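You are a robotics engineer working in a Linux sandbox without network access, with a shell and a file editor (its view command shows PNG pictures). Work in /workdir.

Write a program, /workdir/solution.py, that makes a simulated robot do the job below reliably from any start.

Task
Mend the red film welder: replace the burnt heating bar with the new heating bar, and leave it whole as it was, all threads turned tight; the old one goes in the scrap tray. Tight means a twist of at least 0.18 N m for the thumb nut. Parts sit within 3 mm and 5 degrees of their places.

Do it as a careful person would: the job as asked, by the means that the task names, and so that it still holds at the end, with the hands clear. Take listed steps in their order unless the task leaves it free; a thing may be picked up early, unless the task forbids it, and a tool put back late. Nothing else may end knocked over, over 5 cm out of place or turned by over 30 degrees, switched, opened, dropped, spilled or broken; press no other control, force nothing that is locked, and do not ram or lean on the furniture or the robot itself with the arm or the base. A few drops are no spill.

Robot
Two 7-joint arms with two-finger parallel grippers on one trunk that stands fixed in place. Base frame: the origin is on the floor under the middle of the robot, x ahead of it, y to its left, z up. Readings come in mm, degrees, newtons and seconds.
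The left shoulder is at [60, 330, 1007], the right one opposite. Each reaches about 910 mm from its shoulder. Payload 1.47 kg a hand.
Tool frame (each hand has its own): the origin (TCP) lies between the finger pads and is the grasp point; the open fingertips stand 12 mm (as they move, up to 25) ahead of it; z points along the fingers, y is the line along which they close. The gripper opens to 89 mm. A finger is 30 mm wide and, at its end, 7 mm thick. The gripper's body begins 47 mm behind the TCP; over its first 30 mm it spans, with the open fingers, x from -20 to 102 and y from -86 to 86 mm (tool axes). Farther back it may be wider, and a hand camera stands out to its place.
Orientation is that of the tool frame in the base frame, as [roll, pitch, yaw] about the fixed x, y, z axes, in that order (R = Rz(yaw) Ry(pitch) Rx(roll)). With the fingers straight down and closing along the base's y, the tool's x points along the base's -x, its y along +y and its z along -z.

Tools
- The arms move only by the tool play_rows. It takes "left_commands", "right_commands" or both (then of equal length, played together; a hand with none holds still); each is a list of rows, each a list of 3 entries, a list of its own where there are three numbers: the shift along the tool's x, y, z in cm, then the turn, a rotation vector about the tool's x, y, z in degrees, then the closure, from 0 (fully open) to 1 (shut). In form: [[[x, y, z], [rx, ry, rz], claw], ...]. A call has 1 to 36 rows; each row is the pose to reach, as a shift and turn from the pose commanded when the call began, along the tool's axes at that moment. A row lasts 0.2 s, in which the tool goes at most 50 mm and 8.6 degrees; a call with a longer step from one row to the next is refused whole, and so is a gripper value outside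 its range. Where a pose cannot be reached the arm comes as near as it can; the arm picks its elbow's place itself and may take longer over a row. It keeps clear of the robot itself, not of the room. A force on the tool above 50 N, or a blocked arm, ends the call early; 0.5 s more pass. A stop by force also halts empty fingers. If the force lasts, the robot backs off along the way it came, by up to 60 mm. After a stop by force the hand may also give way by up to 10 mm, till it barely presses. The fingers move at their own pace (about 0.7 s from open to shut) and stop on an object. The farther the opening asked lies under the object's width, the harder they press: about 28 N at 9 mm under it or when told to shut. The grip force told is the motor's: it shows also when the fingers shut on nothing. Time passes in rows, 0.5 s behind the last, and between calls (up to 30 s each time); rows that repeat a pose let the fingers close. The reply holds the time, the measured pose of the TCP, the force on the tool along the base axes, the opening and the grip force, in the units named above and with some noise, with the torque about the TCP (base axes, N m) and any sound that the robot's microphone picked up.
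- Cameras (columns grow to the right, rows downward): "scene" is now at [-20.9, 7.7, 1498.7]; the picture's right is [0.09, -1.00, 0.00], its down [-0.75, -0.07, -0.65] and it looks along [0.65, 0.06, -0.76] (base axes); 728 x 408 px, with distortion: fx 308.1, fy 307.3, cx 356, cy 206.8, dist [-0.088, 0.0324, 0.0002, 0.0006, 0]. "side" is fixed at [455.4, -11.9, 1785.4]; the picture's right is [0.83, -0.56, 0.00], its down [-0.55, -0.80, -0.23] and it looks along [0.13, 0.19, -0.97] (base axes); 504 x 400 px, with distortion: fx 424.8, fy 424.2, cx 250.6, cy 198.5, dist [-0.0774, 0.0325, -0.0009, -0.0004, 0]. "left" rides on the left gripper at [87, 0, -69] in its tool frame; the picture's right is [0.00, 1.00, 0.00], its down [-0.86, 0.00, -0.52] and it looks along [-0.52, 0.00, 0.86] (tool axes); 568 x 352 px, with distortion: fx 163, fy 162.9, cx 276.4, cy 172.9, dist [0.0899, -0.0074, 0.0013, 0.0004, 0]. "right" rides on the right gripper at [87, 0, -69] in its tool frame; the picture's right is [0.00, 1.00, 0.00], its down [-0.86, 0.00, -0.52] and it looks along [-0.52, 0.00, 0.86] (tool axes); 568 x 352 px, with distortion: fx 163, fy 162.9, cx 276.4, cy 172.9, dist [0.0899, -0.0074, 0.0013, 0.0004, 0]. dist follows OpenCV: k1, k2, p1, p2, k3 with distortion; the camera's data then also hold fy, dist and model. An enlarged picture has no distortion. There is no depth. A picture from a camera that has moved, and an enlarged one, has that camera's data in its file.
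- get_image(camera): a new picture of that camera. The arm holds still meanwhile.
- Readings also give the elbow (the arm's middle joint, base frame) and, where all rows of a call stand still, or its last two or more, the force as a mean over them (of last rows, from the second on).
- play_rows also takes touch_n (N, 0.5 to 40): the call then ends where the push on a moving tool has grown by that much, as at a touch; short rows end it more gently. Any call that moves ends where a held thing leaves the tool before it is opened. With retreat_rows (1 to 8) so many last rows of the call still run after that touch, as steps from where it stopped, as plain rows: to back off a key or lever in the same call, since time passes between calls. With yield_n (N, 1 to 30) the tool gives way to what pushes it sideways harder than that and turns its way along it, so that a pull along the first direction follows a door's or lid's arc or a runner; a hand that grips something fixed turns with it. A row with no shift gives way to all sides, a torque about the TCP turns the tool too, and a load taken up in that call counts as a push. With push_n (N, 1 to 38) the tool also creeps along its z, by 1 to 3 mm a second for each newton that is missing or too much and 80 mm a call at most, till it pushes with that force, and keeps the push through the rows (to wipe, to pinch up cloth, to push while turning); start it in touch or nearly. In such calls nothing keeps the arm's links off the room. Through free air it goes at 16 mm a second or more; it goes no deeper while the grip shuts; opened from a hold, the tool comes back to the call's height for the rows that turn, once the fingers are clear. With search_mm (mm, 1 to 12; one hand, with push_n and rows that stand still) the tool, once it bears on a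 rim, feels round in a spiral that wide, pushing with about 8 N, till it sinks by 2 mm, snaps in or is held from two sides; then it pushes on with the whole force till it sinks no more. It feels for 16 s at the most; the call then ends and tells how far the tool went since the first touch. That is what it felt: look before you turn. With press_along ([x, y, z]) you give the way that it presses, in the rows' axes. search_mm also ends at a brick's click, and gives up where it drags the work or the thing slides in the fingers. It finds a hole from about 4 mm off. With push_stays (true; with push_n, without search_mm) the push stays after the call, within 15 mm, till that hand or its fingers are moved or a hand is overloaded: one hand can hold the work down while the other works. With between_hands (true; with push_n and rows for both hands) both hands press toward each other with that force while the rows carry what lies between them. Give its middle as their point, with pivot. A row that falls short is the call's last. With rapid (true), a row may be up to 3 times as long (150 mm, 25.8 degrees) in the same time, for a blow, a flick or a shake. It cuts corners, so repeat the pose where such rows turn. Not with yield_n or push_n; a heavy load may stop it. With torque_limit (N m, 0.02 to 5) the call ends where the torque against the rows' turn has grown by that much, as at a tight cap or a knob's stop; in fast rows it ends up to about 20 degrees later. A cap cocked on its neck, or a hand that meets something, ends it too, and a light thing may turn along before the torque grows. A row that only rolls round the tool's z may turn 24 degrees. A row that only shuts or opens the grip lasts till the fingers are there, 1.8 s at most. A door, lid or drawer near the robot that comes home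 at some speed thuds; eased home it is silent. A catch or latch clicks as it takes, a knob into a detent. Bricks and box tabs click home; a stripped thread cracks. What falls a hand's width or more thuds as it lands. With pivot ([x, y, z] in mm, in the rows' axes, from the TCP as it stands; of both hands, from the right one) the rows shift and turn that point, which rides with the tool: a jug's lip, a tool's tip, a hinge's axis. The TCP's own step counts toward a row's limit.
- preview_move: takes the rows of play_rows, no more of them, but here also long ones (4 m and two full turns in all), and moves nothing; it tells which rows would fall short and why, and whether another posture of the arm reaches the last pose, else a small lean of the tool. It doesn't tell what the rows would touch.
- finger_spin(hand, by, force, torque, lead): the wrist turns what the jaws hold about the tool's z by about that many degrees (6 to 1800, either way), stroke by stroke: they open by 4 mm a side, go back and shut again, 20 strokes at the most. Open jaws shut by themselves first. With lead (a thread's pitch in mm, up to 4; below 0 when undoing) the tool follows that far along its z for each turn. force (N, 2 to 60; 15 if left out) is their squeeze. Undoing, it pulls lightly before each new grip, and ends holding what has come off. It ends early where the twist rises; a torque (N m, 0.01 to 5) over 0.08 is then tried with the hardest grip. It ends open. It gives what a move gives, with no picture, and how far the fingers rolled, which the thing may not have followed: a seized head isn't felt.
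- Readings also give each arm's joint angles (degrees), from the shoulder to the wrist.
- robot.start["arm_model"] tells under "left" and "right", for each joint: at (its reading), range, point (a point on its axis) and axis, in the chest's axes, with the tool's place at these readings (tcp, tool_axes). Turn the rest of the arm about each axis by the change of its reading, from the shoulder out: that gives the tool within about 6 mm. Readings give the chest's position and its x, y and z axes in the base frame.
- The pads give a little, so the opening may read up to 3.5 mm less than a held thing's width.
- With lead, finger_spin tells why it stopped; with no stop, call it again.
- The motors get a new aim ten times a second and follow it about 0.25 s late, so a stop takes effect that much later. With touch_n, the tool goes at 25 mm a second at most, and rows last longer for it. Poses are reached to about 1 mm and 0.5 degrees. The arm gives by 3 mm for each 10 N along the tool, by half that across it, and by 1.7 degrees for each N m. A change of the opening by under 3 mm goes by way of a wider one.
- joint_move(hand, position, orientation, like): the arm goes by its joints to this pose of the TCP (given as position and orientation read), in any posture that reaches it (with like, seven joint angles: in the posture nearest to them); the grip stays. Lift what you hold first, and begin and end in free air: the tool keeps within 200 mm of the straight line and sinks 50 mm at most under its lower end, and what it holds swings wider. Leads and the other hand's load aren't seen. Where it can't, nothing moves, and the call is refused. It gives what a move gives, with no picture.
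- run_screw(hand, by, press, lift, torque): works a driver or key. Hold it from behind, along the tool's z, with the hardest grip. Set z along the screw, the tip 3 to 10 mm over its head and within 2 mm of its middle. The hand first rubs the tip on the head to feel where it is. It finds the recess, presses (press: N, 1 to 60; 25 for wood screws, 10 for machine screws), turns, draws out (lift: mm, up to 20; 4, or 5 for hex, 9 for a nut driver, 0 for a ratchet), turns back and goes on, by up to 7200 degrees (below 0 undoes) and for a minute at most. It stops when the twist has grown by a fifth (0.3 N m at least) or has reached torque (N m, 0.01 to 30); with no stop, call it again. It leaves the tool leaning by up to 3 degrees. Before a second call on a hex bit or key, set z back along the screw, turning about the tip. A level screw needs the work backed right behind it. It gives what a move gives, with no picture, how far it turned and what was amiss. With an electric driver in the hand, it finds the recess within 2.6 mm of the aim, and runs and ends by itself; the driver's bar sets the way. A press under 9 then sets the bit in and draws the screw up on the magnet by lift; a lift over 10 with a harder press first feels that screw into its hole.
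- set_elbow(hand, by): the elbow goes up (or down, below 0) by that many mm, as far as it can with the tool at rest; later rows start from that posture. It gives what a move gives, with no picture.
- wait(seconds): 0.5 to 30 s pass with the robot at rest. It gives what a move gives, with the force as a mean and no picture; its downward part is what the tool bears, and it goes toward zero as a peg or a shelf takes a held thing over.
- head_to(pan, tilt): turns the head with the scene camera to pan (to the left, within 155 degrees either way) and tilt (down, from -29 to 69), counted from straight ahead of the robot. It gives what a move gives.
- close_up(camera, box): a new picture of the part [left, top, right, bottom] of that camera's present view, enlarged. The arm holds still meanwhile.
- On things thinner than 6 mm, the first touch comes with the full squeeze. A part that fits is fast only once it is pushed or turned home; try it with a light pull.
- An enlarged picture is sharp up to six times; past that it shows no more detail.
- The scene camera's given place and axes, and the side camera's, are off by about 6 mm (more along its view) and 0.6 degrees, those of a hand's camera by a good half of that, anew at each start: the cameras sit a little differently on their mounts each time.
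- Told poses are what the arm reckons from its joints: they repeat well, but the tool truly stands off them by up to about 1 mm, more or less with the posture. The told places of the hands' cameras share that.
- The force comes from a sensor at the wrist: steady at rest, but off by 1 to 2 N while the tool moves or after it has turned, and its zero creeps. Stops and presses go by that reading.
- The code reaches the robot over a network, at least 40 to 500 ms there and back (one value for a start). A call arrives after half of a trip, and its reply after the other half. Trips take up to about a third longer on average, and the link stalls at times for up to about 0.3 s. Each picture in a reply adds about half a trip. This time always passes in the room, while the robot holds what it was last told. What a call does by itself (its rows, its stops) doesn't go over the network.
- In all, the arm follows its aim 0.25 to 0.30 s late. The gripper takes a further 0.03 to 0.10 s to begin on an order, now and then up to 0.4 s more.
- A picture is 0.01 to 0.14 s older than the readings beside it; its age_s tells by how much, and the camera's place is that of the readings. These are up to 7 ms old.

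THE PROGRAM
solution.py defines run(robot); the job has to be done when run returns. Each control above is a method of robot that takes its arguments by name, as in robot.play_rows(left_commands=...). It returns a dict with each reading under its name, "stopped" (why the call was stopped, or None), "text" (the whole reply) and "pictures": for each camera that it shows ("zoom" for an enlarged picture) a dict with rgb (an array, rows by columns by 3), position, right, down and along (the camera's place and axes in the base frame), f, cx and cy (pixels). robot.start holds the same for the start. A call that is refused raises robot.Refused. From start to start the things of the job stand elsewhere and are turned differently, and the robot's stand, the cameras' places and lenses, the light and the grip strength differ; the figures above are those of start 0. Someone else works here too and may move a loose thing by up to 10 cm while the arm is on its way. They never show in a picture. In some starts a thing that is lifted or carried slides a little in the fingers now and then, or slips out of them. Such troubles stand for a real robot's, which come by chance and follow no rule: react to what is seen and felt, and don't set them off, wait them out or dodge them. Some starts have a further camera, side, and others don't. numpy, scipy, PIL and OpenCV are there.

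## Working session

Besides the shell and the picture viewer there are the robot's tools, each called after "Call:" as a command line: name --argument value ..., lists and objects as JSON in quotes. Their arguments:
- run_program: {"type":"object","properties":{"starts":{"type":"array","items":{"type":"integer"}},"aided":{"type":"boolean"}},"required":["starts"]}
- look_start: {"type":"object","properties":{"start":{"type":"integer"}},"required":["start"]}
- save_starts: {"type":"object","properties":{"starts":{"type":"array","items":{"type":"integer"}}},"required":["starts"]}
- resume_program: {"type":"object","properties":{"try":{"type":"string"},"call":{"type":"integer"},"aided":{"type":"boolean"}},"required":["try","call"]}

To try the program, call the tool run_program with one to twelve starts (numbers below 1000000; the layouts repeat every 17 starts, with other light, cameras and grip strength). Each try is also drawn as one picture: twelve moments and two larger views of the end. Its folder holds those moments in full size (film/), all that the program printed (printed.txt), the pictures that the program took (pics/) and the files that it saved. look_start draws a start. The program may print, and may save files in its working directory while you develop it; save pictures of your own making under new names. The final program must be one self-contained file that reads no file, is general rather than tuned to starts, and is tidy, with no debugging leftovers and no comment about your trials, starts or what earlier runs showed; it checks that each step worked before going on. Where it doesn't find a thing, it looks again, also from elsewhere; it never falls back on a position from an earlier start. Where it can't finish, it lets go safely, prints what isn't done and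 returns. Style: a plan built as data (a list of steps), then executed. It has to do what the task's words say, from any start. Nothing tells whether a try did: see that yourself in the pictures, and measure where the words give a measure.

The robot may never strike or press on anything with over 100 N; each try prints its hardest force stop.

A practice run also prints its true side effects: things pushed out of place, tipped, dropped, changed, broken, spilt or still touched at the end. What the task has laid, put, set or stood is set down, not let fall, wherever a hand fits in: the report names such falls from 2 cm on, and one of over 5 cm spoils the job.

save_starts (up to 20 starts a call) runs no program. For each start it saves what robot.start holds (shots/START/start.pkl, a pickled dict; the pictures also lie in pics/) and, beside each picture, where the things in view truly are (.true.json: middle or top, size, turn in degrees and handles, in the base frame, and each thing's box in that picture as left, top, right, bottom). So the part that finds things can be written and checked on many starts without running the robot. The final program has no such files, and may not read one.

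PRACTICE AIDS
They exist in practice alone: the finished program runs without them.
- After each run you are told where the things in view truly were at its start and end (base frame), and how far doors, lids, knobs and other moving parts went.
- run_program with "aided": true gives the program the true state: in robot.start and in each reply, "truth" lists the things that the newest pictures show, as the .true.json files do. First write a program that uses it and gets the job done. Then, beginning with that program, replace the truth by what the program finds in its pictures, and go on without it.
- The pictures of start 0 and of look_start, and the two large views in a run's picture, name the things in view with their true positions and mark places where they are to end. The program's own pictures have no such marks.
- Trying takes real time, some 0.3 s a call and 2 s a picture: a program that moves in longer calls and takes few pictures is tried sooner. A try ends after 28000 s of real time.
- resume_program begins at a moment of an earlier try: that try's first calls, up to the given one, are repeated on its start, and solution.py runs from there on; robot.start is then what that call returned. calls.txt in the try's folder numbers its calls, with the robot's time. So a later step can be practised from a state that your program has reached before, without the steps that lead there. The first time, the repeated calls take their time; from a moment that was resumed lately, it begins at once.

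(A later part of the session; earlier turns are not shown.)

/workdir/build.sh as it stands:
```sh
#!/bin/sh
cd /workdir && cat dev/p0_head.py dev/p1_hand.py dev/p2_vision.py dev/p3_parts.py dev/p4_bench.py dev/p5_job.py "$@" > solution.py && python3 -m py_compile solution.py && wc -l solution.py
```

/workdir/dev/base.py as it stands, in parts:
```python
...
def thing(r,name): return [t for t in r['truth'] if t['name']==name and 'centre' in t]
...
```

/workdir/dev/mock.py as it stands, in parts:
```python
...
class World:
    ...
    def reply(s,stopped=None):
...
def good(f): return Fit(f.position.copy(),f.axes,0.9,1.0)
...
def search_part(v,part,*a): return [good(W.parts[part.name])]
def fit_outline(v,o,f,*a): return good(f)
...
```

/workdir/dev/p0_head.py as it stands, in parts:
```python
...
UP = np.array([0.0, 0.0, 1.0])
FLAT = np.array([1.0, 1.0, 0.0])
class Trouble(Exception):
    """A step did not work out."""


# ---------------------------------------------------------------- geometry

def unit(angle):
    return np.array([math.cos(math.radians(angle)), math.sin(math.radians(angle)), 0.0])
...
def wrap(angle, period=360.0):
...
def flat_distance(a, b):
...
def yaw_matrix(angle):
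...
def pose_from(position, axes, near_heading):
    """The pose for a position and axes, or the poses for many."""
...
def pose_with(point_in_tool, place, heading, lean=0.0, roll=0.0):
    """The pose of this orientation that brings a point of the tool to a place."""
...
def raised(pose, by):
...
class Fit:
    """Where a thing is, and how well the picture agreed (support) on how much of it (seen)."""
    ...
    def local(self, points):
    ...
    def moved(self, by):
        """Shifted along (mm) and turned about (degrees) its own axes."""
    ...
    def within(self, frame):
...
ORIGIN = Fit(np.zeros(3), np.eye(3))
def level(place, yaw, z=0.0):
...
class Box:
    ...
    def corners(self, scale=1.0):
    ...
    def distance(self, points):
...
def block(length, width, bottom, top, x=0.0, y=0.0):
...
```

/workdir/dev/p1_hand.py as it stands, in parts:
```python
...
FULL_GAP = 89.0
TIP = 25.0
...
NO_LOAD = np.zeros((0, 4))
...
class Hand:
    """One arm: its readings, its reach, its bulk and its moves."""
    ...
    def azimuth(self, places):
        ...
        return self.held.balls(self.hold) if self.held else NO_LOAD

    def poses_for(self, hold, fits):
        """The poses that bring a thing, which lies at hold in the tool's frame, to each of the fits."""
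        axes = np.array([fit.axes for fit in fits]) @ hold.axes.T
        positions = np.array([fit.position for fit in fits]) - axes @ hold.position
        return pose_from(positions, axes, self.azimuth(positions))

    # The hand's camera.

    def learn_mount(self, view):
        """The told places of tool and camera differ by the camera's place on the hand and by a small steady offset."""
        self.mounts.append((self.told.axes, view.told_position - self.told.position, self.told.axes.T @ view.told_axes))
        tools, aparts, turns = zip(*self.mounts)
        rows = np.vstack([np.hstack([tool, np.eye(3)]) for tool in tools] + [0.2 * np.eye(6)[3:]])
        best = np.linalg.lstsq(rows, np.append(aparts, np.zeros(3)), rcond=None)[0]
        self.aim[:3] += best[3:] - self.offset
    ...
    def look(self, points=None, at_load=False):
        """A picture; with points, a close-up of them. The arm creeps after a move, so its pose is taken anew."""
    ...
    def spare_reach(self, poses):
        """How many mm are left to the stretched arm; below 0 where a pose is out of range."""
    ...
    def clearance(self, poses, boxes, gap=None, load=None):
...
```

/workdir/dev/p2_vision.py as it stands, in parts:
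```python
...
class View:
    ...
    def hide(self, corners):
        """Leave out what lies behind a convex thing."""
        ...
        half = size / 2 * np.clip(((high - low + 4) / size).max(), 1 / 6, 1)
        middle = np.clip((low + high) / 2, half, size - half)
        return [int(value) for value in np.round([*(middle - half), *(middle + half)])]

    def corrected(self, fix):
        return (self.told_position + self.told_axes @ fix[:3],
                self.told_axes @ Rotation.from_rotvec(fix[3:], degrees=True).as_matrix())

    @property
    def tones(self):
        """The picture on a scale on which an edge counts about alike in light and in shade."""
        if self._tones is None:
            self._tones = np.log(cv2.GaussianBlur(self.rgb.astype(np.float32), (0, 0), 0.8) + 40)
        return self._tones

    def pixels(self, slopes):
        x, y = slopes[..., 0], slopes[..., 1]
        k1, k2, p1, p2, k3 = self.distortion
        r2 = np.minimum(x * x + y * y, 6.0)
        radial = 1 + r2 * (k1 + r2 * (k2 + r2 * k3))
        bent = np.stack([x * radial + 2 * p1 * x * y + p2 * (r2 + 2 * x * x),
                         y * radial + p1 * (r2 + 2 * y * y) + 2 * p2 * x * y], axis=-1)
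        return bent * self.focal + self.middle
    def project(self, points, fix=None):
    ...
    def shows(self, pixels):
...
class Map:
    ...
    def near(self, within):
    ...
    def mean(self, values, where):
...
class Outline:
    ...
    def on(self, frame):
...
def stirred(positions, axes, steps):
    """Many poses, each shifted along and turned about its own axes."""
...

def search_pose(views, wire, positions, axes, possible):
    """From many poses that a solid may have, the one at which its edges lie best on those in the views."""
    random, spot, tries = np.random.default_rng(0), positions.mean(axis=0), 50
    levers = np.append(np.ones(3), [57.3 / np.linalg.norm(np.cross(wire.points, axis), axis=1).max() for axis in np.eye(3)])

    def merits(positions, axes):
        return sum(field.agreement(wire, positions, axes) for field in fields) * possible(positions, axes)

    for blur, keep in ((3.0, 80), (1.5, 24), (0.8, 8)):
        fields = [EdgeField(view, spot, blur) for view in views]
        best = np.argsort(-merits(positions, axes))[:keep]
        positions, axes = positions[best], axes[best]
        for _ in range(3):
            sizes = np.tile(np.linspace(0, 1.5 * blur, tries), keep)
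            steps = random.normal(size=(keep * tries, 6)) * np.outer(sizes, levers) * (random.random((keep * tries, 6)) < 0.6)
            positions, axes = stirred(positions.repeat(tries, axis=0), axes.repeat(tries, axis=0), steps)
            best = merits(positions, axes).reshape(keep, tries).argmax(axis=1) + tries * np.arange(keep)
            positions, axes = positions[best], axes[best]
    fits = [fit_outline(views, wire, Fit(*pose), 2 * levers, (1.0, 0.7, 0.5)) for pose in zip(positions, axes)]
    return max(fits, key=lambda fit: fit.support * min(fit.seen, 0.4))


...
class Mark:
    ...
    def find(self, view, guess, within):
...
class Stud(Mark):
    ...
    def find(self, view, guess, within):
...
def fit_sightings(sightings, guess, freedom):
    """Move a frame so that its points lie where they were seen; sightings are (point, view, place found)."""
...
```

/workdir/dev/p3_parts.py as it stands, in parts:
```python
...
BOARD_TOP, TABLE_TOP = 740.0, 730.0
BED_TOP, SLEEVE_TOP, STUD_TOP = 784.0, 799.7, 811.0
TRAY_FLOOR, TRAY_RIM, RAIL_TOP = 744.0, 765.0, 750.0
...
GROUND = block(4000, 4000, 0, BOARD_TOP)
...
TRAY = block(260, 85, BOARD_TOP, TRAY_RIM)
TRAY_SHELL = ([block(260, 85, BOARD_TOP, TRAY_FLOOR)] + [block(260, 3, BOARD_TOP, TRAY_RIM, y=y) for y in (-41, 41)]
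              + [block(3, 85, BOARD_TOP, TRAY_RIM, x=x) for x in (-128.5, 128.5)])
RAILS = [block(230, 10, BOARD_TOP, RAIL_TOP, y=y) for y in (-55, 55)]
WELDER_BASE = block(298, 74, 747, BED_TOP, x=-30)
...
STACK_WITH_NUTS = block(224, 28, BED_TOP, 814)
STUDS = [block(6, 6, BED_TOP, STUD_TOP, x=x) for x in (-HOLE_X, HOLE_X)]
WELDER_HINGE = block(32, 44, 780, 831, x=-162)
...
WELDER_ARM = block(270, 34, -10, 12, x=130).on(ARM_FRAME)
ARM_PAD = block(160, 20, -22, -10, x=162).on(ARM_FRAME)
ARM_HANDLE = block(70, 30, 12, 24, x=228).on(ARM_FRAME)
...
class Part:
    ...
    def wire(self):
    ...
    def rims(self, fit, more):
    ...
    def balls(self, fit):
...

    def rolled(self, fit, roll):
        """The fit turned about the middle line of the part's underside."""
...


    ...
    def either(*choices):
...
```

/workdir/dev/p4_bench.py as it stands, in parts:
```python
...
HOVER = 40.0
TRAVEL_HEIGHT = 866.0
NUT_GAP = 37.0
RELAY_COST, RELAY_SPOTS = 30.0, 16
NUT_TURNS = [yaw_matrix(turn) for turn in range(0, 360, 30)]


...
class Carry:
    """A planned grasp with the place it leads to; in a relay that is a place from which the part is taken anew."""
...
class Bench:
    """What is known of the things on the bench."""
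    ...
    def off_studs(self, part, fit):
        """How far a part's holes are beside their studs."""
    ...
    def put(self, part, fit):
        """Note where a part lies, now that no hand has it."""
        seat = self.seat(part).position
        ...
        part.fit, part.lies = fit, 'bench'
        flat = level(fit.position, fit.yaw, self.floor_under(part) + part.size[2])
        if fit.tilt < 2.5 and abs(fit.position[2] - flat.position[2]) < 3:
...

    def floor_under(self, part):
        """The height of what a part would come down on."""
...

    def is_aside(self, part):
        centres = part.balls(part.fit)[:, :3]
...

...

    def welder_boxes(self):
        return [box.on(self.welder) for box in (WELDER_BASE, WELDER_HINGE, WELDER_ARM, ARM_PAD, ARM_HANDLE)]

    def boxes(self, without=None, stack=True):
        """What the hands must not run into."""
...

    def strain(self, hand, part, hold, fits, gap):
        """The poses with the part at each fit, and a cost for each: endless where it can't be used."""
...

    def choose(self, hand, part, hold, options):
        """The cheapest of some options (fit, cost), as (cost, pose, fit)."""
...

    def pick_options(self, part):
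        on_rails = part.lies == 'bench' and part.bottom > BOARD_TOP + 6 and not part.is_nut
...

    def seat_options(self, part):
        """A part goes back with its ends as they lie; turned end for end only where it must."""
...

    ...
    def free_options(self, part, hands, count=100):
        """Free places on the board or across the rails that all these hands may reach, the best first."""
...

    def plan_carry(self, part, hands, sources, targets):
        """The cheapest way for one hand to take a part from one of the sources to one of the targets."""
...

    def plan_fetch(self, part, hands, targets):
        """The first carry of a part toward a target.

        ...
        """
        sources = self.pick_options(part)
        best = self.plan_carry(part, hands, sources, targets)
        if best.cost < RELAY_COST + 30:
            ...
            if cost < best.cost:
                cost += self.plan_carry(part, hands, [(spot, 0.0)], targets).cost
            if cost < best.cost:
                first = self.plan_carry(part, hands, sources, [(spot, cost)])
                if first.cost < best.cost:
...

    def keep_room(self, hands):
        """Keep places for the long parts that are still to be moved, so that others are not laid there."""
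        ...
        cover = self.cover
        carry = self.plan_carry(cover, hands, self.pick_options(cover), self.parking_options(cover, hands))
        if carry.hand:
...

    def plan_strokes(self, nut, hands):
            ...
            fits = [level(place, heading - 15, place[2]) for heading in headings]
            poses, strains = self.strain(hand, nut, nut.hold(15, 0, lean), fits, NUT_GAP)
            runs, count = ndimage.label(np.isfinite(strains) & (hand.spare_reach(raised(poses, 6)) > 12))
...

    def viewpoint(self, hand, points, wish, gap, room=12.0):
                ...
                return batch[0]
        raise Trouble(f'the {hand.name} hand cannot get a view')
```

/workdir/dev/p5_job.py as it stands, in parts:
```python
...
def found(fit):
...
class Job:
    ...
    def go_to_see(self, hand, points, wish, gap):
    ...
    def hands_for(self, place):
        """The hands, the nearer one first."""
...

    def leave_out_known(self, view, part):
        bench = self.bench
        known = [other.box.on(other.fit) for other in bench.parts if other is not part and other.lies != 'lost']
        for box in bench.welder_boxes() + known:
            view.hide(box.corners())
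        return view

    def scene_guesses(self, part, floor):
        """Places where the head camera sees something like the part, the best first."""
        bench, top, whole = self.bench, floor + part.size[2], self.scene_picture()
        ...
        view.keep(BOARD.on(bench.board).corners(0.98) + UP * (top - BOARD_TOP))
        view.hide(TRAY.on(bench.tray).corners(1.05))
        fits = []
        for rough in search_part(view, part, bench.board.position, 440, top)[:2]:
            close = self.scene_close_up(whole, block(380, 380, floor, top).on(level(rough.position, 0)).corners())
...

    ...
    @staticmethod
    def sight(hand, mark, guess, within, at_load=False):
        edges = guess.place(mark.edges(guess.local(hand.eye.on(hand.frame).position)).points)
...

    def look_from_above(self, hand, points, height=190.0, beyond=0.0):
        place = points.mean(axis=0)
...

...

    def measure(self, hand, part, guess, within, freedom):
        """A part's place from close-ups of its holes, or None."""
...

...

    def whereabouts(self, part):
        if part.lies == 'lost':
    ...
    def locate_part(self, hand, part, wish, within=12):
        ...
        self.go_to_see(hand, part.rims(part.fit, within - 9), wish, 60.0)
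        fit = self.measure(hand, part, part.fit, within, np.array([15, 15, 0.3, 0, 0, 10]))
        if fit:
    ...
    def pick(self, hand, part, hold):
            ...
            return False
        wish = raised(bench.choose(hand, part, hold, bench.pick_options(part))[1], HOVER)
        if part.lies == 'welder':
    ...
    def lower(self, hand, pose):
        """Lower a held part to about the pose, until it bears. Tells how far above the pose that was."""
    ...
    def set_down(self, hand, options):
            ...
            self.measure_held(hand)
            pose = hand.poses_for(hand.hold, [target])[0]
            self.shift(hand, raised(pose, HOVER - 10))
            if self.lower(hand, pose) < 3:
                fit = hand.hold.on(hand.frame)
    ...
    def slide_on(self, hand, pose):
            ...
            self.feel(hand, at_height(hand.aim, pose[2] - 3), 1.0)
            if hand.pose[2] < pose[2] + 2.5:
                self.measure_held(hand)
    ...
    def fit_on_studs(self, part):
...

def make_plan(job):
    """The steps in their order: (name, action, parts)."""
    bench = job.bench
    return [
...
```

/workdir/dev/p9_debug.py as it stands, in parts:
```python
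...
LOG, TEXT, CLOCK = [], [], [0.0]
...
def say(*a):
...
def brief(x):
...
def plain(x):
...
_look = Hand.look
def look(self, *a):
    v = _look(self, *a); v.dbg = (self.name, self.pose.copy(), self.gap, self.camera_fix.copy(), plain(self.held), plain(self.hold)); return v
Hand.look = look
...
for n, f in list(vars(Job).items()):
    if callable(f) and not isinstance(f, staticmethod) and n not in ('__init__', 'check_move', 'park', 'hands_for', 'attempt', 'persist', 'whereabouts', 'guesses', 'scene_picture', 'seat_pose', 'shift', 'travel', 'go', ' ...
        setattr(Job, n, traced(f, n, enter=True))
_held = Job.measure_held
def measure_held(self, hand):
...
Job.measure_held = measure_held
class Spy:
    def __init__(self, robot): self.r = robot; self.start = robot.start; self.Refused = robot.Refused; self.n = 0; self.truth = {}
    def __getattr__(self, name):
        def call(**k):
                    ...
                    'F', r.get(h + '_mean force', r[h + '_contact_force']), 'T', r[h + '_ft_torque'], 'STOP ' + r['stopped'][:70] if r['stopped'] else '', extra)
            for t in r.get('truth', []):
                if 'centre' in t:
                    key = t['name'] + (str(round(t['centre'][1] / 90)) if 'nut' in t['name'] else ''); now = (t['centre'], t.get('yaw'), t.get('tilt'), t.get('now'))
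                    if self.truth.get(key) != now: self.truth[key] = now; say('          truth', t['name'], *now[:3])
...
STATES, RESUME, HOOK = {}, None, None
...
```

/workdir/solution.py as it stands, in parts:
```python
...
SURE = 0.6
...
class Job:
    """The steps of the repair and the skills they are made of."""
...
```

View /workdir/v/a.png

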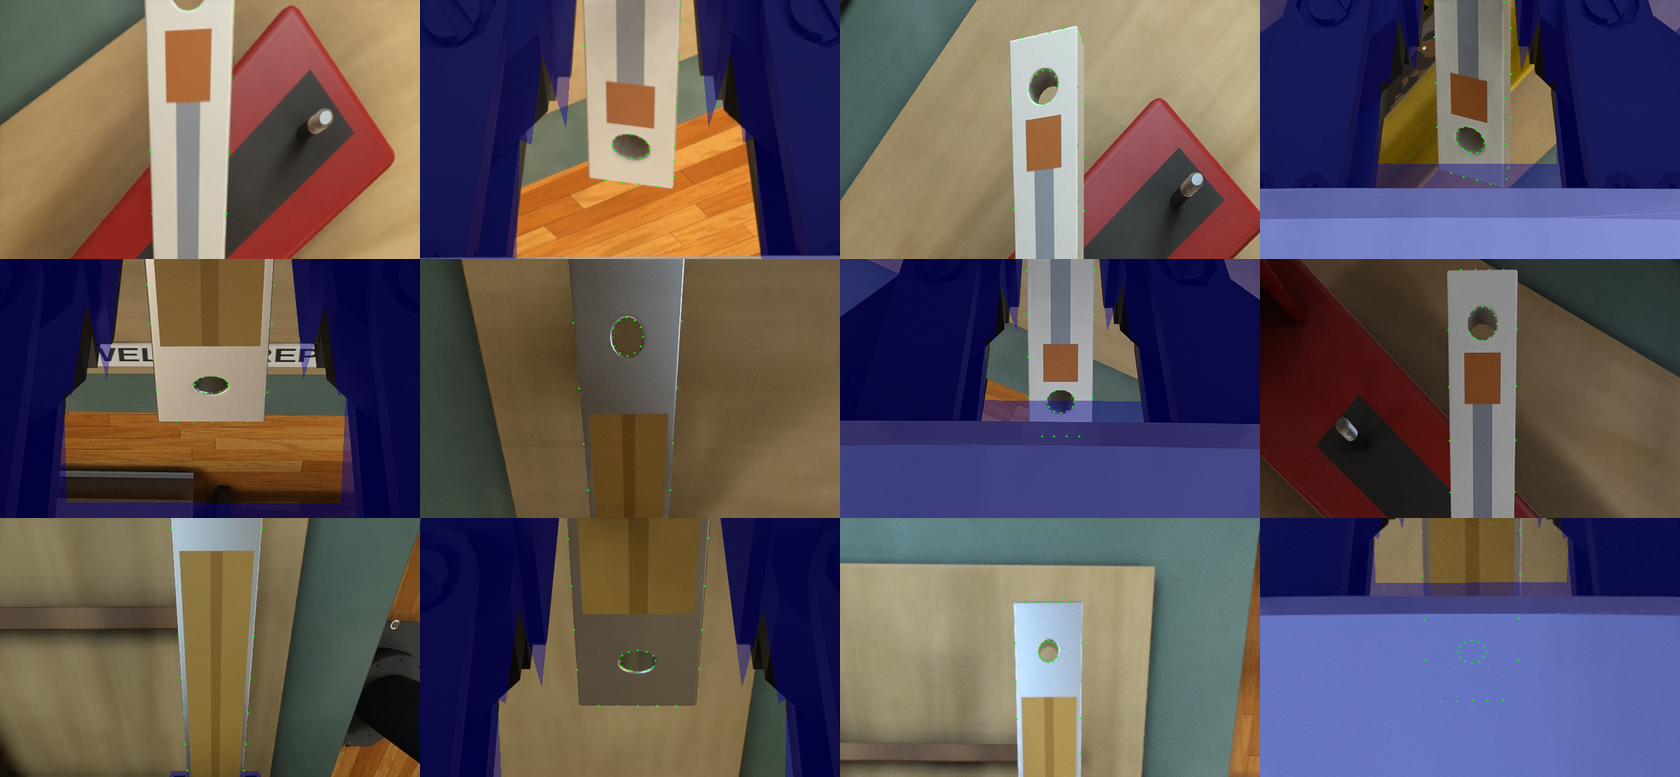

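```bash
cd /workdir; ./py <<'E'
from dev.ed import *
# --- job: measuring
cut(J,"    def measure(self, hand, part","    def whereabouts(",'''    def measure_lying(self, hand, part, within):
        """A part's place from close-ups of its holes, or None."""
        sights = [self.sight(hand, part.mark, hole.on(part.fit), within) for hole in part.holes]
        if not all(found(fit) for _, fit in sights):
            return None
        if part.is_nut:
            return sights[0][1]
        sightings = [(hole.position, view, seen.position) for hole, (view, seen) in zip(part.holes, sights)]
        rough = fit_sightings(sightings, part.fit, np.array([15, 15, 0.3, 0, 0, 10]))[0]
        fit = fit_outline([view for view, _ in sights], part.outline, rough, np.array([2, 2, 0.3, 0, 0, 2]), (0.8, 0.5))
        return fit if fit.support > SURE else None

    def measure_held(self, hand):
        """See how the part now lies in the fingers. It slides down most easily, and one picture shows depth poorly."""
        part = hand.held
        views = [hand.look(block(60, 50, -10, 0).on(hole.on(hand.hold.on(hand.frame))).corners(), at_load=True)
                 for hole in part.holes]
        guess = hand.hold.on(hand.frame)
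        spread = np.array([2, 2, 3, 3, 3, 10] if part.is_nut else [4, 0.3, 2.5, 8, 2.5, 0.2])
        steps = np.random.default_rng(0).normal(size=(2000, 6)) * spread
        seen = search_pose(views, part.wire, *stirred(guess.position, guess.axes, steps))
        sightings = [(hole.position, view, hole.on(seen).position) for hole, view in zip(part.holes, views)
                     if view.shows(view.project(hole.on(seen).position[None]))[0]]
        if seen.support > SURE and sightings:
            leaning = Rotation.align_vectors(seen.axes[:, 2], guess.axes[:, 2])[0]
            if leaning.magnitude() > math.radians(6 if part.is_nut else 2):
                guess = Fit(guess.position, leaning.as_matrix() @ guess.axes)
            freedom = np.array([0.8, 0.8, 3, 0, 0, 0] if part.is_nut else [0.8, 0.8, 3, 0, 2, 0.5])
            hand.hold = fit_sightings(sightings, guess, freedom)[0].within(hand.frame)

    def measure_in_space(self, hand, part, guess):
        """From three sides: the place of a part that may lie at any height and tilt, or None."""
        bench, views = self.bench, []
        around = block(part.size[0] + 60, part.size[1] + 50, -20, 20).on(guess)
        for spot in ([20, -60, 105], [85, 0, 105], [20, 60, 105]):
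            self.go_to_see(hand, part.rims(guess, 12), pose_with(spot, guess.position, hand.azimuth(guess.position)), FULL_GAP)
            views.append(hand.look(around.corners()))
            views[-1].hide(WELDER_ARM.on(bench.welder).corners())
        solids = [box for box in bench.solids(part) if box.distance(part.balls(guess)[:, :3] * FLAT + UP * box.top).min() < 50]
        floors = [bench.floor_under(part, guess)] * 3 + [box.top for box in solids if box.top < STUD_TOP] + [STUD_TOP]

        def possible(positions, axes):
            cores = positions[:, None] + np.einsum('nij,mj->nmi', axes, part.balls(ORIGIN)[::4, :3])
            return np.min([box.distance(cores).min(axis=1) for box in solids], axis=0) > -1

        fit = search_pose(views, part.wire, *fallen_poses(part, guess, floors, 20000), possible)
        return fit if fit.support > SURE and fit.seen > 0.4 else None

    def guesses(self, part):
        """Places where a part may be: near its last place or below it, then anywhere on the board."""
        bench, last = self.bench, part.fit
        below = level(last.position, last.yaw, bench.floor_under(part, last) + part.size[2])
        board = [bench.board.place([x, 0, 0]) for x in (-330, -110, 110, 330)]
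        if bench.off_studs(part, below) < 10:
            yield below
        for place in [last.position] + sorted(board, key=lambda place: flat_distance(place, last.position)):
            view = self.look_from_above(self.hands_for(place)[0], (FLAT * place + UP * TRAY_RIM)[None], 200, 30)
            self.leave_out_known(view, part)
            fits = [fit for floor in (BOARD_TOP + 2, TRAY_RIM, BED_TOP + 6)
                    for fit in search_part(view, part, place, 200, floor + part.size[2])[:3] if fit.support > 0.35]
            fits.sort(key=lambda fit: -fit.support)
            apart = [fit for k, fit in enumerate(fits) if all(flat_distance(fit.position, other.position) > 15 for other in fits[:k])]
            yield from (level(fit.position, fit.yaw, fit.position[2]) for fit in apart[:3])
            if place is last.position:
                yield below

    def refind(self, part):
        part.lies = 'lost'
        for guess in self.guesses(part):
            for hand in self.hands_for(guess.position):
                with contextlib.suppress(NoView):
                    fit = self.measure_in_space(hand, part, guess)
                    if fit:
                        return self.bench.put(part, fit.moved([0, 0, 0, 0, 0, 180 * (abs(wrap(fit.yaw - part.fit.yaw)) > 90)]))
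                    break
        raise Trouble(f'the {part.name} is not to be seen')

''')
sub(J,"fit = self.measure(hand, part, part.fit, within, np.array([15, 15, 0.3, 0, 0, 10]))","fit = self.measure_lying(hand, part, within)")
cut(J,"    def sight(hand, mark, guess, within, at_load=False):","    def look_from_above",'''    def sight(hand, mark, guess, within):
        edges = guess.place(mark.edges(guess.local(hand.eye.on(hand.frame).position)).points)
        view = hand.look(np.vstack([edges + (within + 2) * unit(angle) for angle in range(0, 360, 90)]))
        return view, mark.find(view, guess, within)

''')
cut(J,"    def leave_out_known(","    def scene_guesses",'''    def leave_out_known(self, view, part):
        """Hide the welder's arm and the parts that could be taken for this one."""
        bench = self.bench
        for box in [WELDER_ARM.on(bench.welder)] + [other.box.on(other.fit) for other in bench.parts if other is not part
                                                    and other.lies != 'lost' and other.is_nut == part.is_nut]:
            view.hide(box.corners())
        return view

''')
sub(J,"        view.hide(TRAY.on(bench.tray).corners(1.05))\n","        view.hide(TRAY.on(bench.tray).corners(1.05))\n        view.hide(WELDER_BASE.on(bench.welder).corners())\n")
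sub(J,"            if self.lower(hand, pose) < 3:","            if self.lower(hand, pose) < 6:")
sub(J,"            if hand.pose[2] < pose[2] + 2.5:","            if hand.pose[2] < pose[2] + (2.5 if hand.held.is_nut else 7.5):")
sub(G,'''    """A step did not work out."""
''','''    """A step did not work out."""


class NoView(Trouble):
    """A hand cannot bring its camera to where it would see a thing."""
''')
sub(B,"raise Trouble(f'the {hand.name} hand cannot get a view')","raise NoView(f'the {hand.name} hand cannot get a view')")
sub(V,"def search_pose(views, wire, positions, axes, possible):","def search_pose(views, wire, positions, axes, possible=lambda positions, axes: True):")
# --- bench
cut(B,"    def floor_under(self, part):","    def is_aside",'''    def floor_under(self, part, fit):
        """The height of what a part would come down on."""
        centres = FLAT * part.balls(fit)[:, :3]
        return max(box.top for box in self.solids(part) if box.top < STUD_TOP and box.distance(centres + UP * box.centre[2]).min() < 5)

''')
sub(B,"self.floor_under(part) + part.size[2])","self.floor_under(part, fit) + part.size[2])")
cut(B,"    def boxes(self, without=None","    def strain",'''    def solids(self, without=None):
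        """All that stands and lies about, but for the studs."""
        boxes = [GROUND] + [box.on(self.welder) for box in (WELDER_BASE, WELDER_HINGE, WELDER_ARM, ARM_PAD, ARM_HANDLE)]
        boxes += [box.on(self.tray) for box in TRAY_SHELL] + [box.on(self.rails) for box in RAILS if self.rails]
        return boxes + [part.box.on(part.fit) for part in self.parts if part is not without and part.lies in ('bench', 'welder')]

    def boxes(self, without=None, stack=True):
        """What the hands must not run into."""
        return self.solids(without) + [box.on(self.welder) for box in STUDS + [STACK_WITH_NUTS] * stack]

''')
cut(B,"    def welder_boxes(self):","    def solids","")
cut(B,"    def pick_options(self, part):","    def seat_options","")
cut(B,"    def plan_carry(","    def plan_fetch",'''    def plan_carry(self, part, hands, source, targets):
        """The cheapest way for one hand to take a part from the source to one of the targets."""
        best = Carry(np.inf)
        holds = [(cost + 15 * (not hand.calibrated), hand, hold) for cost, hold in part.holds(source) for hand in hands]
        for cost, hand, hold in sorted(holds, key=lambda option: option[0]):
            least = min((cost for _, cost in targets), default=np.inf)
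            if cost + least >= best.cost:
                break
            cost += self.choose(hand, part, hold, [(source, 0.0)])[0]
            if cost + least < best.cost:
                more, _, target = self.choose(hand, part, hold, targets)
                best = min(best, Carry(cost + more, hand, hold, target), key=lambda carry: carry.cost)
        return best

''')
sub(B,"        sources = self.pick_options(part)\n        best = self.plan_carry(part, hands, sources, targets)","        best = self.plan_carry(part, hands, part.fit, targets)")
sub(B,"self.plan_carry(part, hands, [(spot, 0.0)], targets).cost","self.plan_carry(part, hands, spot, targets).cost")
sub(B,"first = self.plan_carry(part, hands, sources, [(spot, cost)])","first = self.plan_carry(part, hands, part.fit, [(spot, cost)])")
sub(B,"self.plan_carry(cover, hands, self.pick_options(cover), ","self.plan_carry(cover, hands, cover.fit, ")
sub(J,"bench.pick_options(part)","[(part.fit, 0.0)]",2)
sub(P,'''    def rolled(self, fit, roll):''','''    def holds(self, fit):
        """The ways to hold the part when it lies at the fit, as (cost, hold). The hand may roll where there is room below."""
        turns, alongs = ((15,), (0,)) if self.is_nut else ((0, 180), (0, -20, 20, -40, 40, -70, 70))
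        hollow = not self.is_nut and BOARD_TOP + 6 < fit.position[2] - self.size[2] < BED_TOP - 6
        rolls = (0, -6, 6, -12, 12, -18, 18) if hollow else (0,)
        return [(0.5 * abs(along) + 60 * (abs(along) > 40) + 1.5 * abs(lean) + 2.5 * abs(roll),
                 self.rolled(self.hold(turn, along, lean), roll))
                for turn, along, lean, roll in itertools.product(turns, alongs, (0, -10, 10, -20, 20, 30), rolls)]

    def rolled(self, fit, roll):''')
# --- debug
cut(D,"_held = Job.measure_held","class Spy:",'''def true_of(job, part, near):
    key = 'thumb nut' if part.is_nut else part.name
    ts = [t for t in job.robot.last if t['name'] == key and 'centre' in t]
    return min(ts, key=lambda t: np.linalg.norm(np.array(t['centre']) - near)) if ts else None
def middle(part, fit): return fit.place([0, 0, -part.size[2] / 2])
_held = Job.measure_held
def measure_held(self, hand):
    before = hand.hold; _held(self, hand); d = hand.hold.within(before); part = hand.held; now = hand.hold.on(hand.frame)
    t = true_of(self, part, middle(part, now))
    err = (middle(part, now) - t['centre']) @ now.axes if t else None
    say('HELD', part.name.split()[0], 'unseen' if hand.hold is before else '', 'change', d.position.round(1), 't%.1f' % d.tilt, 'err', t and err.round(1), 'tilt %.1f/%s' % (now.tilt, t and t['tilt']))
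Job.measure_held = measure_held
_search = search_pose
def search_pose(views, wire, positions, axes, *a):
    t0 = time.process_time(); r = _search(views, wire, positions, axes, *a)
    if a or r.support < 0.75: LOG.append(('search_pose', CLOCK[0], [plain(views), SPACE[0] if a else None], plain(r)))
    say('        #%d search_pose' % (len(LOG) - 1), brief(r), 'cpu %.1f' % (time.process_time() - t0)); return r
SPACE = [None]
_fallen = fallen_poses
def fallen_poses(part, near, floors, count):
    job = JOB[0]; SPACE[0] = dict(part=part.name, near=plain(near), floors=floors, solids=[(b.centre, b.axes, b.half) for b in job.bench.solids(part)], truth=true_of(job, part, near.position))
    return _fallen(part, near, floors, count)
_refind = Job.refind
def refind(self, part):
    try: _refind(self, part)
    finally:
        t = true_of(self, part, part.fit.position); t = t or self.robot.ever.get(part.name)
        say('FOUND', part.name, part.lies, middle(part, part.fit).round(1), 'y%.0f t%.0f' % (part.fit.yaw, part.fit.tilt), 'true', t and (t['centre'], t['yaw'], t['tilt']))
Job.refind = refind
JOB, DROP, DROPS = [None], dict(p=0.0, rows=(8, 19), most=2), {}
_lift, _play = Job.lift, Hand.play
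def lift(self, hand, part, hold):
    key = (part.name, len(STATES)); rnd = DROP.setdefault('rnd', np.random.default_rng(int(self.robot.start['pictures']['scene']['rgb'].sum()) if 'scene' in self.robot.start.get('pictures', {}) else 1))
    hand.drop_in = None
    if rnd.random() < DROP['p'] and DROPS.get(key, 0) < DROP['most']: hand.drop_in = int(rnd.integers(*DROP['rows'])); hand.drop_key = key
    return _lift(self, hand, part, hold)
def play(self, poses, gaps=None, **options):
    k = getattr(self, 'drop_in', None)
    if self.held and k is not None and set(options) <= {'rapid'}:
        if k < len(poses) and poses[k][2] > 790:
            self.drop_in = None; DROPS[self.drop_key] = DROPS.get(self.drop_key, 0) + 1
            poses = (list(poses) + [poses[-1]] * 3)[:k + 3]; say('DROP', self.held.name, poses[k])
            _play(self, poses, [0.0] * k + [self.held.size[1] + 10] * 3); _play(self, [self.aim] * 2, [0.0] * 2)
            return 'left the tool (forced)'
        self.drop_in = k - len(poses) if k >= len(poses) else None
    return _play(self, poses, gaps, **options)
Job.lift, Hand.play = lift, play
''')
sub(D,"self.n = 0; self.truth = {}","self.n = 0; self.truth = {}; self.last = []; self.ever = {}")
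sub(D,"            for t in r.get('truth', []):\n","            if r.get('pictures') and 'truth' in r: self.last = r['truth']; self.ever.update({t['name']: t for t in r['truth'] if 'centre' in t})\n            for t in r.get('truth', []):\n")
sub(D,"                if 'centre' in t:\n","                if 'centre' in t and any(w in t['name'] for w in ('nut', 'bar', 'red film', 'tray')):\n")
sub(D,"def make_plan(job):\n","def make_plan(job):\n    JOB[0] = job\n")
sub(D,"'feel', 'regrip', 'stroke')","'feel', 'regrip', 'stroke', 'on_flats', 'look_from_above')")
E
cat dev/mock.py | head -70; cat mocks.sh
```

```text
"""Logic test without physics or pictures. usage: mock.py layout[:seed] ..."""
from dev.lib import *
load('p0_head','p1_hand','p2_vision','p3_parts','p4_bench','p5_job')
BOARDS={2:([690,135],-92),3:([690,90],-89),4:([770,-75],-89),11:([697,140],-89),16:([695,30],-90)}
TRAYS={2:([590,400],-92),9:([706,-370],-133),11:([625,190],-89)}
SET=[]
class World:
    def __init__(s,n,seed):
        T=truth_of(n);L=lambda k:level(T[k]['centre'],T[k]['yaw'])
        s.board=L('welder repair board') if 'welder repair board' in T else level(*BOARDS[n])
        s.tray=L('scrap tray') if 'scrap tray' in T else level(*TRAYS[n])
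        s.welder=L('bar cover');nb=L('new heating bar')
        if seed:
            r=np.random.default_rng(seed);G=level(s.board.position+r.uniform(-1,1,3)*[30,90,0],s.board.yaw+r.uniform(-8,8));B=s.board
            s.tray,s.welder,nb,s.board=[f.within(B).on(G) for f in (s.tray,s.welder,nb,B)]
        s.rails=level(nb.position-88*unit(nb.yaw+90),nb.yaw+90)
        b=Bench();s.parts={p.name:Fit(s.welder.place(p.seat),s.welder.axes) for p in b.parts};s.size={p.name:p.size for p in b.parts}
        s.parts[b.new_bar.name]=level(nb.position,nb.yaw,758);s.thread={b.inner_nut.name:0.0,b.outer_nut.name:0.0}
        SET.append((b.new_bar.name,s.parts[b.new_bar.name]));s.start=pickle.load(open(f'shots/{n}/start.pkl','rb'));s.t=0;s.Refused=Exception
        s.pose={h:np.array([*s.start[h+'_position'],-180*d,0,0.]) for h,d in (('left',1),('right',-1))};s.gap={'left':88.8,'right':88.8};s.held={}
        s.eye={h:Fit(np.array(s.start['pictures'][h]['position']),View(s.start['pictures'][h]).axes).within(frame_of(s.pose[h])) for h in s.pose}
    def reply(s,stopped=None):
        r={'stopped':stopped,'t':round(s.t,1),'text':'','head pan, tilt':[0,45]}
        for h,d in (('left',1),('right',-1)):
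            p=s.pose[h];r.update({h+'_position':p[:3].round(2).tolist(),h+'_orientation':Rotation.from_matrix(axes_of(p)).as_euler('xyz',degrees=True).round(2).tolist(),h+'_contact_force':[0,0,0],h+'_ft_torque':[0,0,0],h+'_finger_gap':s.gap[h],h+'_grip_force':0,
              h+'_joint angles':[0]*6+[d*(p[3]-bearing(p[:3]-[60,330*d,0]))]})
        return r
    def pic(s,c):
        p=dict(s.start['pictures'][c]);s.t+=0.4
        if c in s.pose: e=s.eye[c].on(frame_of(s.pose[c]));p.update(position=e.position,right=e.axes[:,0],down=e.axes[:,1],along=e.axes[:,2])
        return p
    def get_image(s,camera): return {**s.reply(),'pictures':{camera:s.pic(camera)}}
    def close_up(s,camera,box): return {'pictures':{'zoom':s.pic(camera)}}
    def wait(s,seconds): return s.reply()
    def floor(s,name,f):
        w=s.welder.local(f.position)
        if abs(w[1])<5 and abs(w[0])<110: return 806 if 'nut' in name else 792 if 'cover' in name else 784
        if TRAY.on(s.tray).distance(f.position*FLAT+UP*750)<0: return 744
        if RAILS[0].on(s.rails).distance(s.rails.place([0,-55,745])*0+f.position*FLAT+UP*745)<100 and abs(s.rails.local(f.position)[1])<45 and 'nut' not in name: return 750
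        return 740
    def play_rows(s,left_commands=None,right_commands=None,rapid=False,touch_n=None,torque_limit=None,**k):
        h='left' if left_commands else 'right';rows=left_commands or right_commands;F=frame_of(s.pose[h]);s.t+=0.9;assert len(rows)<=36
        for shift,turn,c in rows:
            f=F.moved(np.r_[np.array(shift)*10,turn]);old=s.pose[h];new=pose_from(f.position,f.axes,old[3]);s.t+=0.2
            d=f.within(frame_of(old));rv=Rotation.from_matrix(d.axes).as_rotvec(degrees=True)
            assert np.linalg.norm(d.position)<=(150 if rapid else 50) and np.linalg.norm(rv)<=(25.8 if rapid else 24 if np.linalg.norm(rv[:2])<0.1 else 8.6),(d.position,rv)
            if h in s.held:
                name,hold=s.held[h];g=hold.on(f)
                if name in s.thread:
                    a=s.thread[name]+new[3]-old[3]
                    if a<-5 and torque_limit: return s.reply('the torque grew')
                    s.thread[name]=a
                    if a>2150 and new[3]>old[3]: del s.thread[name];s.pose[h]=new;continue
                    s.parts[name]=level(s.parts[name].position,g.yaw,814+np.clip(a,0,2160)/360);new[2]=min(new[2],old[2]+0.1);s.pose[h]=new
                    s.held[h]=name,s.parts[name].within(frame_of(new))
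                else:
                    if touch_n and g.position[2]-s.size[name][2]<s.floor(name,g)-0.3 and new[2]<old[2]:
                        if s.floor(name,g)==806: s.thread[name]=2140.
                        return s.reply('changed by as much as was asked')
                    s.parts[name]=g
            s.pose[h]=new;want=89*(1-c)
            if abs(want-s.gap[h])>1 and not(h in s.held and want<s.gap[h]): s.t+=0.4
            if h in s.held and want>s.gap[h]: n=s.held.pop(h)[0];SET.append((n,s.parts[n]))
            if h not in s.held:
                s.gap[h]=want
                near=[(np.linalg.norm(p.place([np.clip(p.local(f.place([0,0,20]))[0],-60,60)*('nut' not in n),0,-4])-f.place([0,0,20])),n) for n,p in s.parts.items()]
                if want<5 and min(near)[0]<12: n=min(near)[1];s.held[h]=n,s.parts[n].within(f);s.gap[h]=s.size[n][1]-1
        return s.reply()
def good(f): return Fit(f.position.copy(),f.axes,0.9,1.0)
def find_welder(*a): return good(W.welder)
#!/bin/bash
cd /workdir; rm -f /tmp/map_*.png; A=();B=();i=0; for x in "$@"; do if ((i++%2)); then A+=($x); else B+=($x); fi; done
timeout 560 python3 -m dev.mock "${A[@]}" > /tmp/m1.txt 2>&1 & timeout 560 python3 -m dev.mock "${B[@]}" > /tmp/m2.txt 2>&1; wait
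cat /tmp/m1.txt /tmp/m2.txt | cut -c1-150 | uniq | grep -v "^Not done" | sed ':a;N;$!ba;s/mended.\n/mended./g' | head -70
python3 -c "
from dev.util import *
sheet([np.array(Image.open(f)) for f in sorted(glob.glob('/tmp/map_*.png'))],3)"
```

```bash
cd /workdir; sed -n 70,140p dev/mock.py
```

```text
def find_welder(*a): return good(W.welder)
def find_tray(*a): return good(W.tray)
def find_board(*a): return good(W.board)
def find_rails(*a): return good(W.rails)
def search_part(v,part,*a): return [good(W.parts[part.name])]
def fit_outline(v,o,f,*a): return good(f)
def mfind(self,view,guess,within):
    c=[Fit(W.welder.place([x,0,811]),np.eye(3)) for x in (-95,95)] if isinstance(self,Stud) else [h.on(W.parts[p.name]) for p in Bench().parts if p.mark is self for h in p.holes]
    f=min(c,key=lambda f:np.linalg.norm(f.position-guess.position));return good(f) if np.linalg.norm(f.position-guess.position)<within+3 else guess
Mark.find=mfind;Stud.find=mfind
load('p9_debug')
def packed(v): return None
for a in sys.argv[1:]:
    n,_,seed=a.partition(':');W=World(int(n),int(seed or 0));TEXT.clear();LOG.clear();t0=time.time();print('=====',a,end=' ')
    try: _run(Spy(W))
    except Exception: print(traceback.format_exc()[-1200:])
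    open(f'/tmp/mock{n}.txt','w').write('\n'.join(TEXT))
    S=[l.split('-> [')[1].split(',')[:4] for l in TEXT if '< plan_strokes' in l]
    print('   t=%.0f cpu %.0f'%(W.t,time.time()-t0),'relays',sum('RELAY' in l for l in TEXT),'cal',sum('> calibrate' in l for l in TEXT),[(x[0][0],int(x[1]),round(float(x[3][:-1].split(']')[0])-float(x[2]))) for x in S[-2:]])
    im=np.full((330,560,3),255,np.uint8);P=lambda p:np.round(np.stack([280-p[...,1]*0.4,390-p[...,0]*0.4],-1)).astype(np.int32)
    def dr(box,col): cv2.polylines(im,[cv2.convexHull(P(box.corners()))],True,col,1)
    dr(BOARD.on(W.board),(150,100,0));dr(TRAY.on(W.tray),(200,200,0))
    for b in (WELDER_BASE,WELDER_ARM): dr(b.on(W.welder),(255,0,0))
    for b in RAILS: dr(b.on(W.rails),(100,50,0))
    for y in (330,-330): cv2.circle(im,tuple(map(int,P(np.array([60,y])))),int(715*0.4),(0,160,0),1)
    for name,f in SET: dr(block(*W.size[name][:2],-1,0).on(f),(0,0,255) if 'cover' in name or 'nut' in name else (0,0,0) if 'burnt' in name else (255,0,255))
    SET.clear();cv2.putText(im,a,(5,20),0,0.6,(0,0,0));cv2.imwrite(f'/tmp/map_{a}.png',im[...,::-1])
```

```bash
cd /workdir; ./py <<'E'
from dev.ed import *
M='dev/mock.py'
sub(M,"def fit_outline(v,o,f,*a): return good(f)\n","""def fit_outline(v,o,f,*a): return good(f)
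def search_pose(views,wire,pos,axes,*a):
    p=Bench().parts;c=[W.parts[q.name] for q in p if len(q.wire.points)==len(wire.points) and abs(q.wire.radius-wire.radius)<1]
    return good(min(c,key=lambda f:np.linalg.norm(f.position-pos.mean(axis=0))))
""")
sub(M,"h+'_ft_torque':[0,0,0]","h+'_ft_torque':[0,0,0.35*(h in s.held and s.thread.get(s.held[h][0],1)<0)]")
sub(M,"if a<-5 and torque_limit: return s.reply('the torque grew')","if a<-1 and torque_limit: s.thread[name]=-1;return s.reply('the torque grew')")
E
time ./mocks.sh 2 11 12 4
```

```text
===== 11 take off the outer thumb nut: look() got an unexpected keyword argument 'at_load'
take off the outer thumb nut: look() got an unexpected keyword argument 'at_load'
set down what is held: look() got an unexpected keyword argument 'at_load'
   t=247 cpu 199 relays 0 cal 1 [('l', 20, 140), ('l', 20, 140)]
===== 4 take off the outer thumb nut: look() got an unexpected keyword argument 'at_load'
take off the outer thumb nut: look() got an unexpected keyword argument 'at_load'
set down what is held: look() got an unexpected keyword argument 'at_load'
   t=153 cpu 72 relays 0 cal 1 [('r', 0, 270), ('r', 0, 270)]
===== 2 take off the outer thumb nut: look() got an unexpected keyword argument 'at_load'
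take off the outer thumb nut: look() got an unexpected keyword argument 'at_load'
set down what is held: look() got an unexpected keyword argument 'at_load'
   t=267 cpu 143 relays 0 cal 1 [('l', 26, 110), ('l', 26, 110)]
===== 12 take off the outer thumb nut: look() got an unexpected keyword argument 'at_load'
take off the outer thumb nut: look() got an unexpected keyword argument 'at_load'
set down what is held: look() got an unexpected keyword argument 'at_load'
   t=151 cpu 106 relays 0 cal 1 [('r', 0, 270), ('r', 0, 270)]
real	4m33.441s
user	8m35.712s
sys	0m2.523s
```

```bash
cd /workdir; ./py <<'E'
from dev.ed import *
sub(D,"def look(self, *a):\n    v = _look(self, *a);","def look(self, *a, **k):\n    v = _look(self, *a, **k);")
E
time ./mocks.sh 2 12; grep -o "[a-z_]* .*cpu [0-9.]*" /tmp/mock2.txt | sed 's/ \[.*cpu/ cpu/; s/ -> .*cpu/ cpu/' | awk '$NF>3' | head -20
```

```text
===== 12 The welder is mended.   t=697 cpu 126 relays 0 cal 2 [('l', 0, 215), ('r', 0, 270)]
===== 2 The welder is mended.   t=879 cpu 165 relays 0 cal 1 [('l', 0, 215), ('l', 26, 110)]
   27.7   < plan_fetch cpu 75.6
   27.7   < plan_fetch cpu 58.4
  392.5     < plan_fetch cpu 9.7
  405.5   < fetch  cpu 9.8
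real	2m46.877s
user	4m47.350s
sys	0m3.936s
```

```bash
cd /workdir; ./py <<'E'
from dev.ed import *
cut(H,"    def poses_for(self, hold, fits):","    # The hand's camera.",'''    def poses_for(self, holds, fits):
        """The poses that bring a thing, which lies at a hold in the tool's frame, to a fit; for many of either."""
        axes = np.array([fit.axes for fit in fits]) @ np.array([hold.axes.T for hold in holds])
        positions = np.array([fit.position for fit in fits]) - (axes @ np.array([hold.position for hold in holds])[..., None])[..., 0]
        return pose_from(positions, axes, self.azimuth(positions))

''')
cut(B,"    def strain(","    def seat_options",'''    def strain(self, hand, part, holds, fits, gap):
        """The poses for the holds with the part at the fits, and a cost for each: endless where it can't be used."""
        poses = hand.poses_for(holds, fits)
        above, high = raised(poses, HOVER), poses.copy()
        high[:, 2] = np.maximum(above[:, 2], TRAVEL_HEIGHT)
        reach = np.minimum(hand.spare_reach(poses), hand.spare_reach(high))
        room, usable = np.zeros(len(poses)), reach > 4
        under_tips = np.array([[hold.local(UP * TIP)[0], 0, -part.size[2]] for hold in holds])
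        floors = np.round([fit.position[2] for fit in fits] + np.sum([fit.axes[2] for fit in fits] * under_tips, axis=1))
        for floor in set(floors[usable]):
            these = usable & (floors == floor)
            boxes = [box for box in self.boxes(part, stack=bool(floor < BED_TOP - 6)) if box.top > floor + 2]
            room[these] = np.min([hand.clearance(at[these], boxes, gap, NO_LOAD) for at in (poses, above, high)], axis=0)
        cost = np.maximum(0, 20 - reach) + 2 * np.maximum(0, 25 - room) + 0.03 * np.abs(poses[:, 3] - hand.azimuth(poses))
        return poses, np.where(room > 4, cost, np.inf)

    def choose(self, hand, part, hold, options):
        """The cheapest of some options (fit, cost), as (cost, pose, fit)."""
        if not options:
            return np.inf, None, None
        fits, costs = zip(*[(Fit(fit.position, fit.axes @ turn), cost) for fit, cost in options for turn in part.turns])
        poses, strains = self.strain(hand, part, [hold], fits, part.size[1] + 12)
        best = np.argmin(strains + costs)
        return strains[best] + costs[best], poses[best], fits[best]

    def grasps(self, part, hands, source):
        """The ways to take a part from the source, as carries without a target, the cheapest first."""
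        costs, holds = zip(*part.holds(source))
        grasps = []
        for hand in hands:
            strains = np.min([self.strain(hand, part, holds, [Fit(source.position, source.axes @ turn)], part.size[1] + 12)[1]
                              for turn in part.turns], axis=0)
            grasps += [Carry(cost + 15 * (not hand.calibrated), hand, hold)
                       for cost, hold in zip(strains + costs, holds) if np.isfinite(cost)]
        return sorted(grasps, key=lambda grasp: grasp.cost)

''')
cut(B,"    def plan_carry(","    def plan_fetch",'''    def plan_carry(self, part, grasps, targets, limit=np.inf):
        """The cheapest way, below a limit, to take a part with one of the grasps to one of the targets."""
        best, least = Carry(limit), min((cost for _, cost in targets), default=np.inf)
        for grasp in grasps:
            if grasp.cost + least >= best.cost:
                break
            cost, _, target = self.choose(grasp.hand, part, grasp.hold, targets)
            if grasp.cost + cost < best.cost:
                best = Carry(grasp.cost + cost, grasp.hand, grasp.hold, target)
        return best

''')
cut(B,"        best = self.plan_carry(part, hands, part.fit, targets)","    def keep_room",'''        grasps = self.grasps(part, hands, part.fit)
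        best = self.plan_carry(part, grasps, targets)
        if not grasps or best.cost < RELAY_COST + 30:
            return best
        spots = self.free_options(part, hands, 30) + [spot for hand in hands for spot in self.free_options(part, [hand], 3)]
        for spot, cost in sorted(spots, key=lambda option: option[1])[:RELAY_SPOTS]:
            first = self.plan_carry(part, grasps, [(spot, cost + RELAY_COST)], best.cost)
            if first.hand:
                second = self.plan_carry(part, self.grasps(part, hands, spot), targets, best.cost - first.cost)
                if second.hand:
                    best = Carry(first.cost + second.cost, first.hand, first.hold, spot, relay=True)
        return best

''')
sub(B,"self.plan_carry(cover, hands, cover.fit, ","self.plan_carry(cover, self.grasps(cover, hands, cover.fit), ")
sub(B,"self.strain(hand, nut, nut.hold(15, 0, lean), fits, NUT_GAP)","self.strain(hand, nut, [nut.hold(15, 0, lean)], fits, NUT_GAP)")
sub(B,"NUT_TURNS = [yaw_matrix(turn) for turn in range(0, 360, 30)]\n","")
sub(P,'''    @property
    def outline(self):''','''    @property
    def turns(self):
        """The turns about its upright that make no difference."""
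        return [yaw_matrix(turn) for turn in range(0, 360 if self.is_nut else 1, 30)]

    @property
    def outline(self):''')
sub(J,"hand.poses_for(hand.hold, [target])[0]","hand.poses_for([hand.hold], [target])[0]")
E
time ./mocks.sh 2 12 11 4; grep -o "[a-z_]* .*cpu [0-9.]*" /tmp/mock2.txt | sed 's/ \[.*cpu/ cpu/; s/ -> .*cpu/ cpu/' | awk '$NF>3' | head -20
```

```text
===== 12 The welder is mended.   t=697 cpu 39 relays 0 cal 2 [('l', 0, 215), ('r', 0, 270)]
===== 4 The welder is mended.   t=736 cpu 40 relays 1 cal 2 [('r', 0, 185), ('r', 0, 270)]
===== 2 The welder is mended.   t=877 cpu 54 relays 0 cal 1 [('l', 0, 215), ('l', 26, 110)]
===== 11 The welder is mended.   t=840 cpu 58 relays 0 cal 1 [('l', 0, 200), ('l', 20, 140)]
   27.7   < plan_fetch cpu 26.1
real	1m53.534s
user	3m5.152s
sys	0m6.393s
```

```bash
cd /workdir; cat > dev/h_drops.py <<'E'
DROP.update(p=0.55, rows=(8, 19), most=1)
Job.screw_on = lambda self, nut: self.fit_on_studs(nut)
E
./build.sh dev/p9_debug.py dev/h_drops.py
```

```text
2222 solution.py
```

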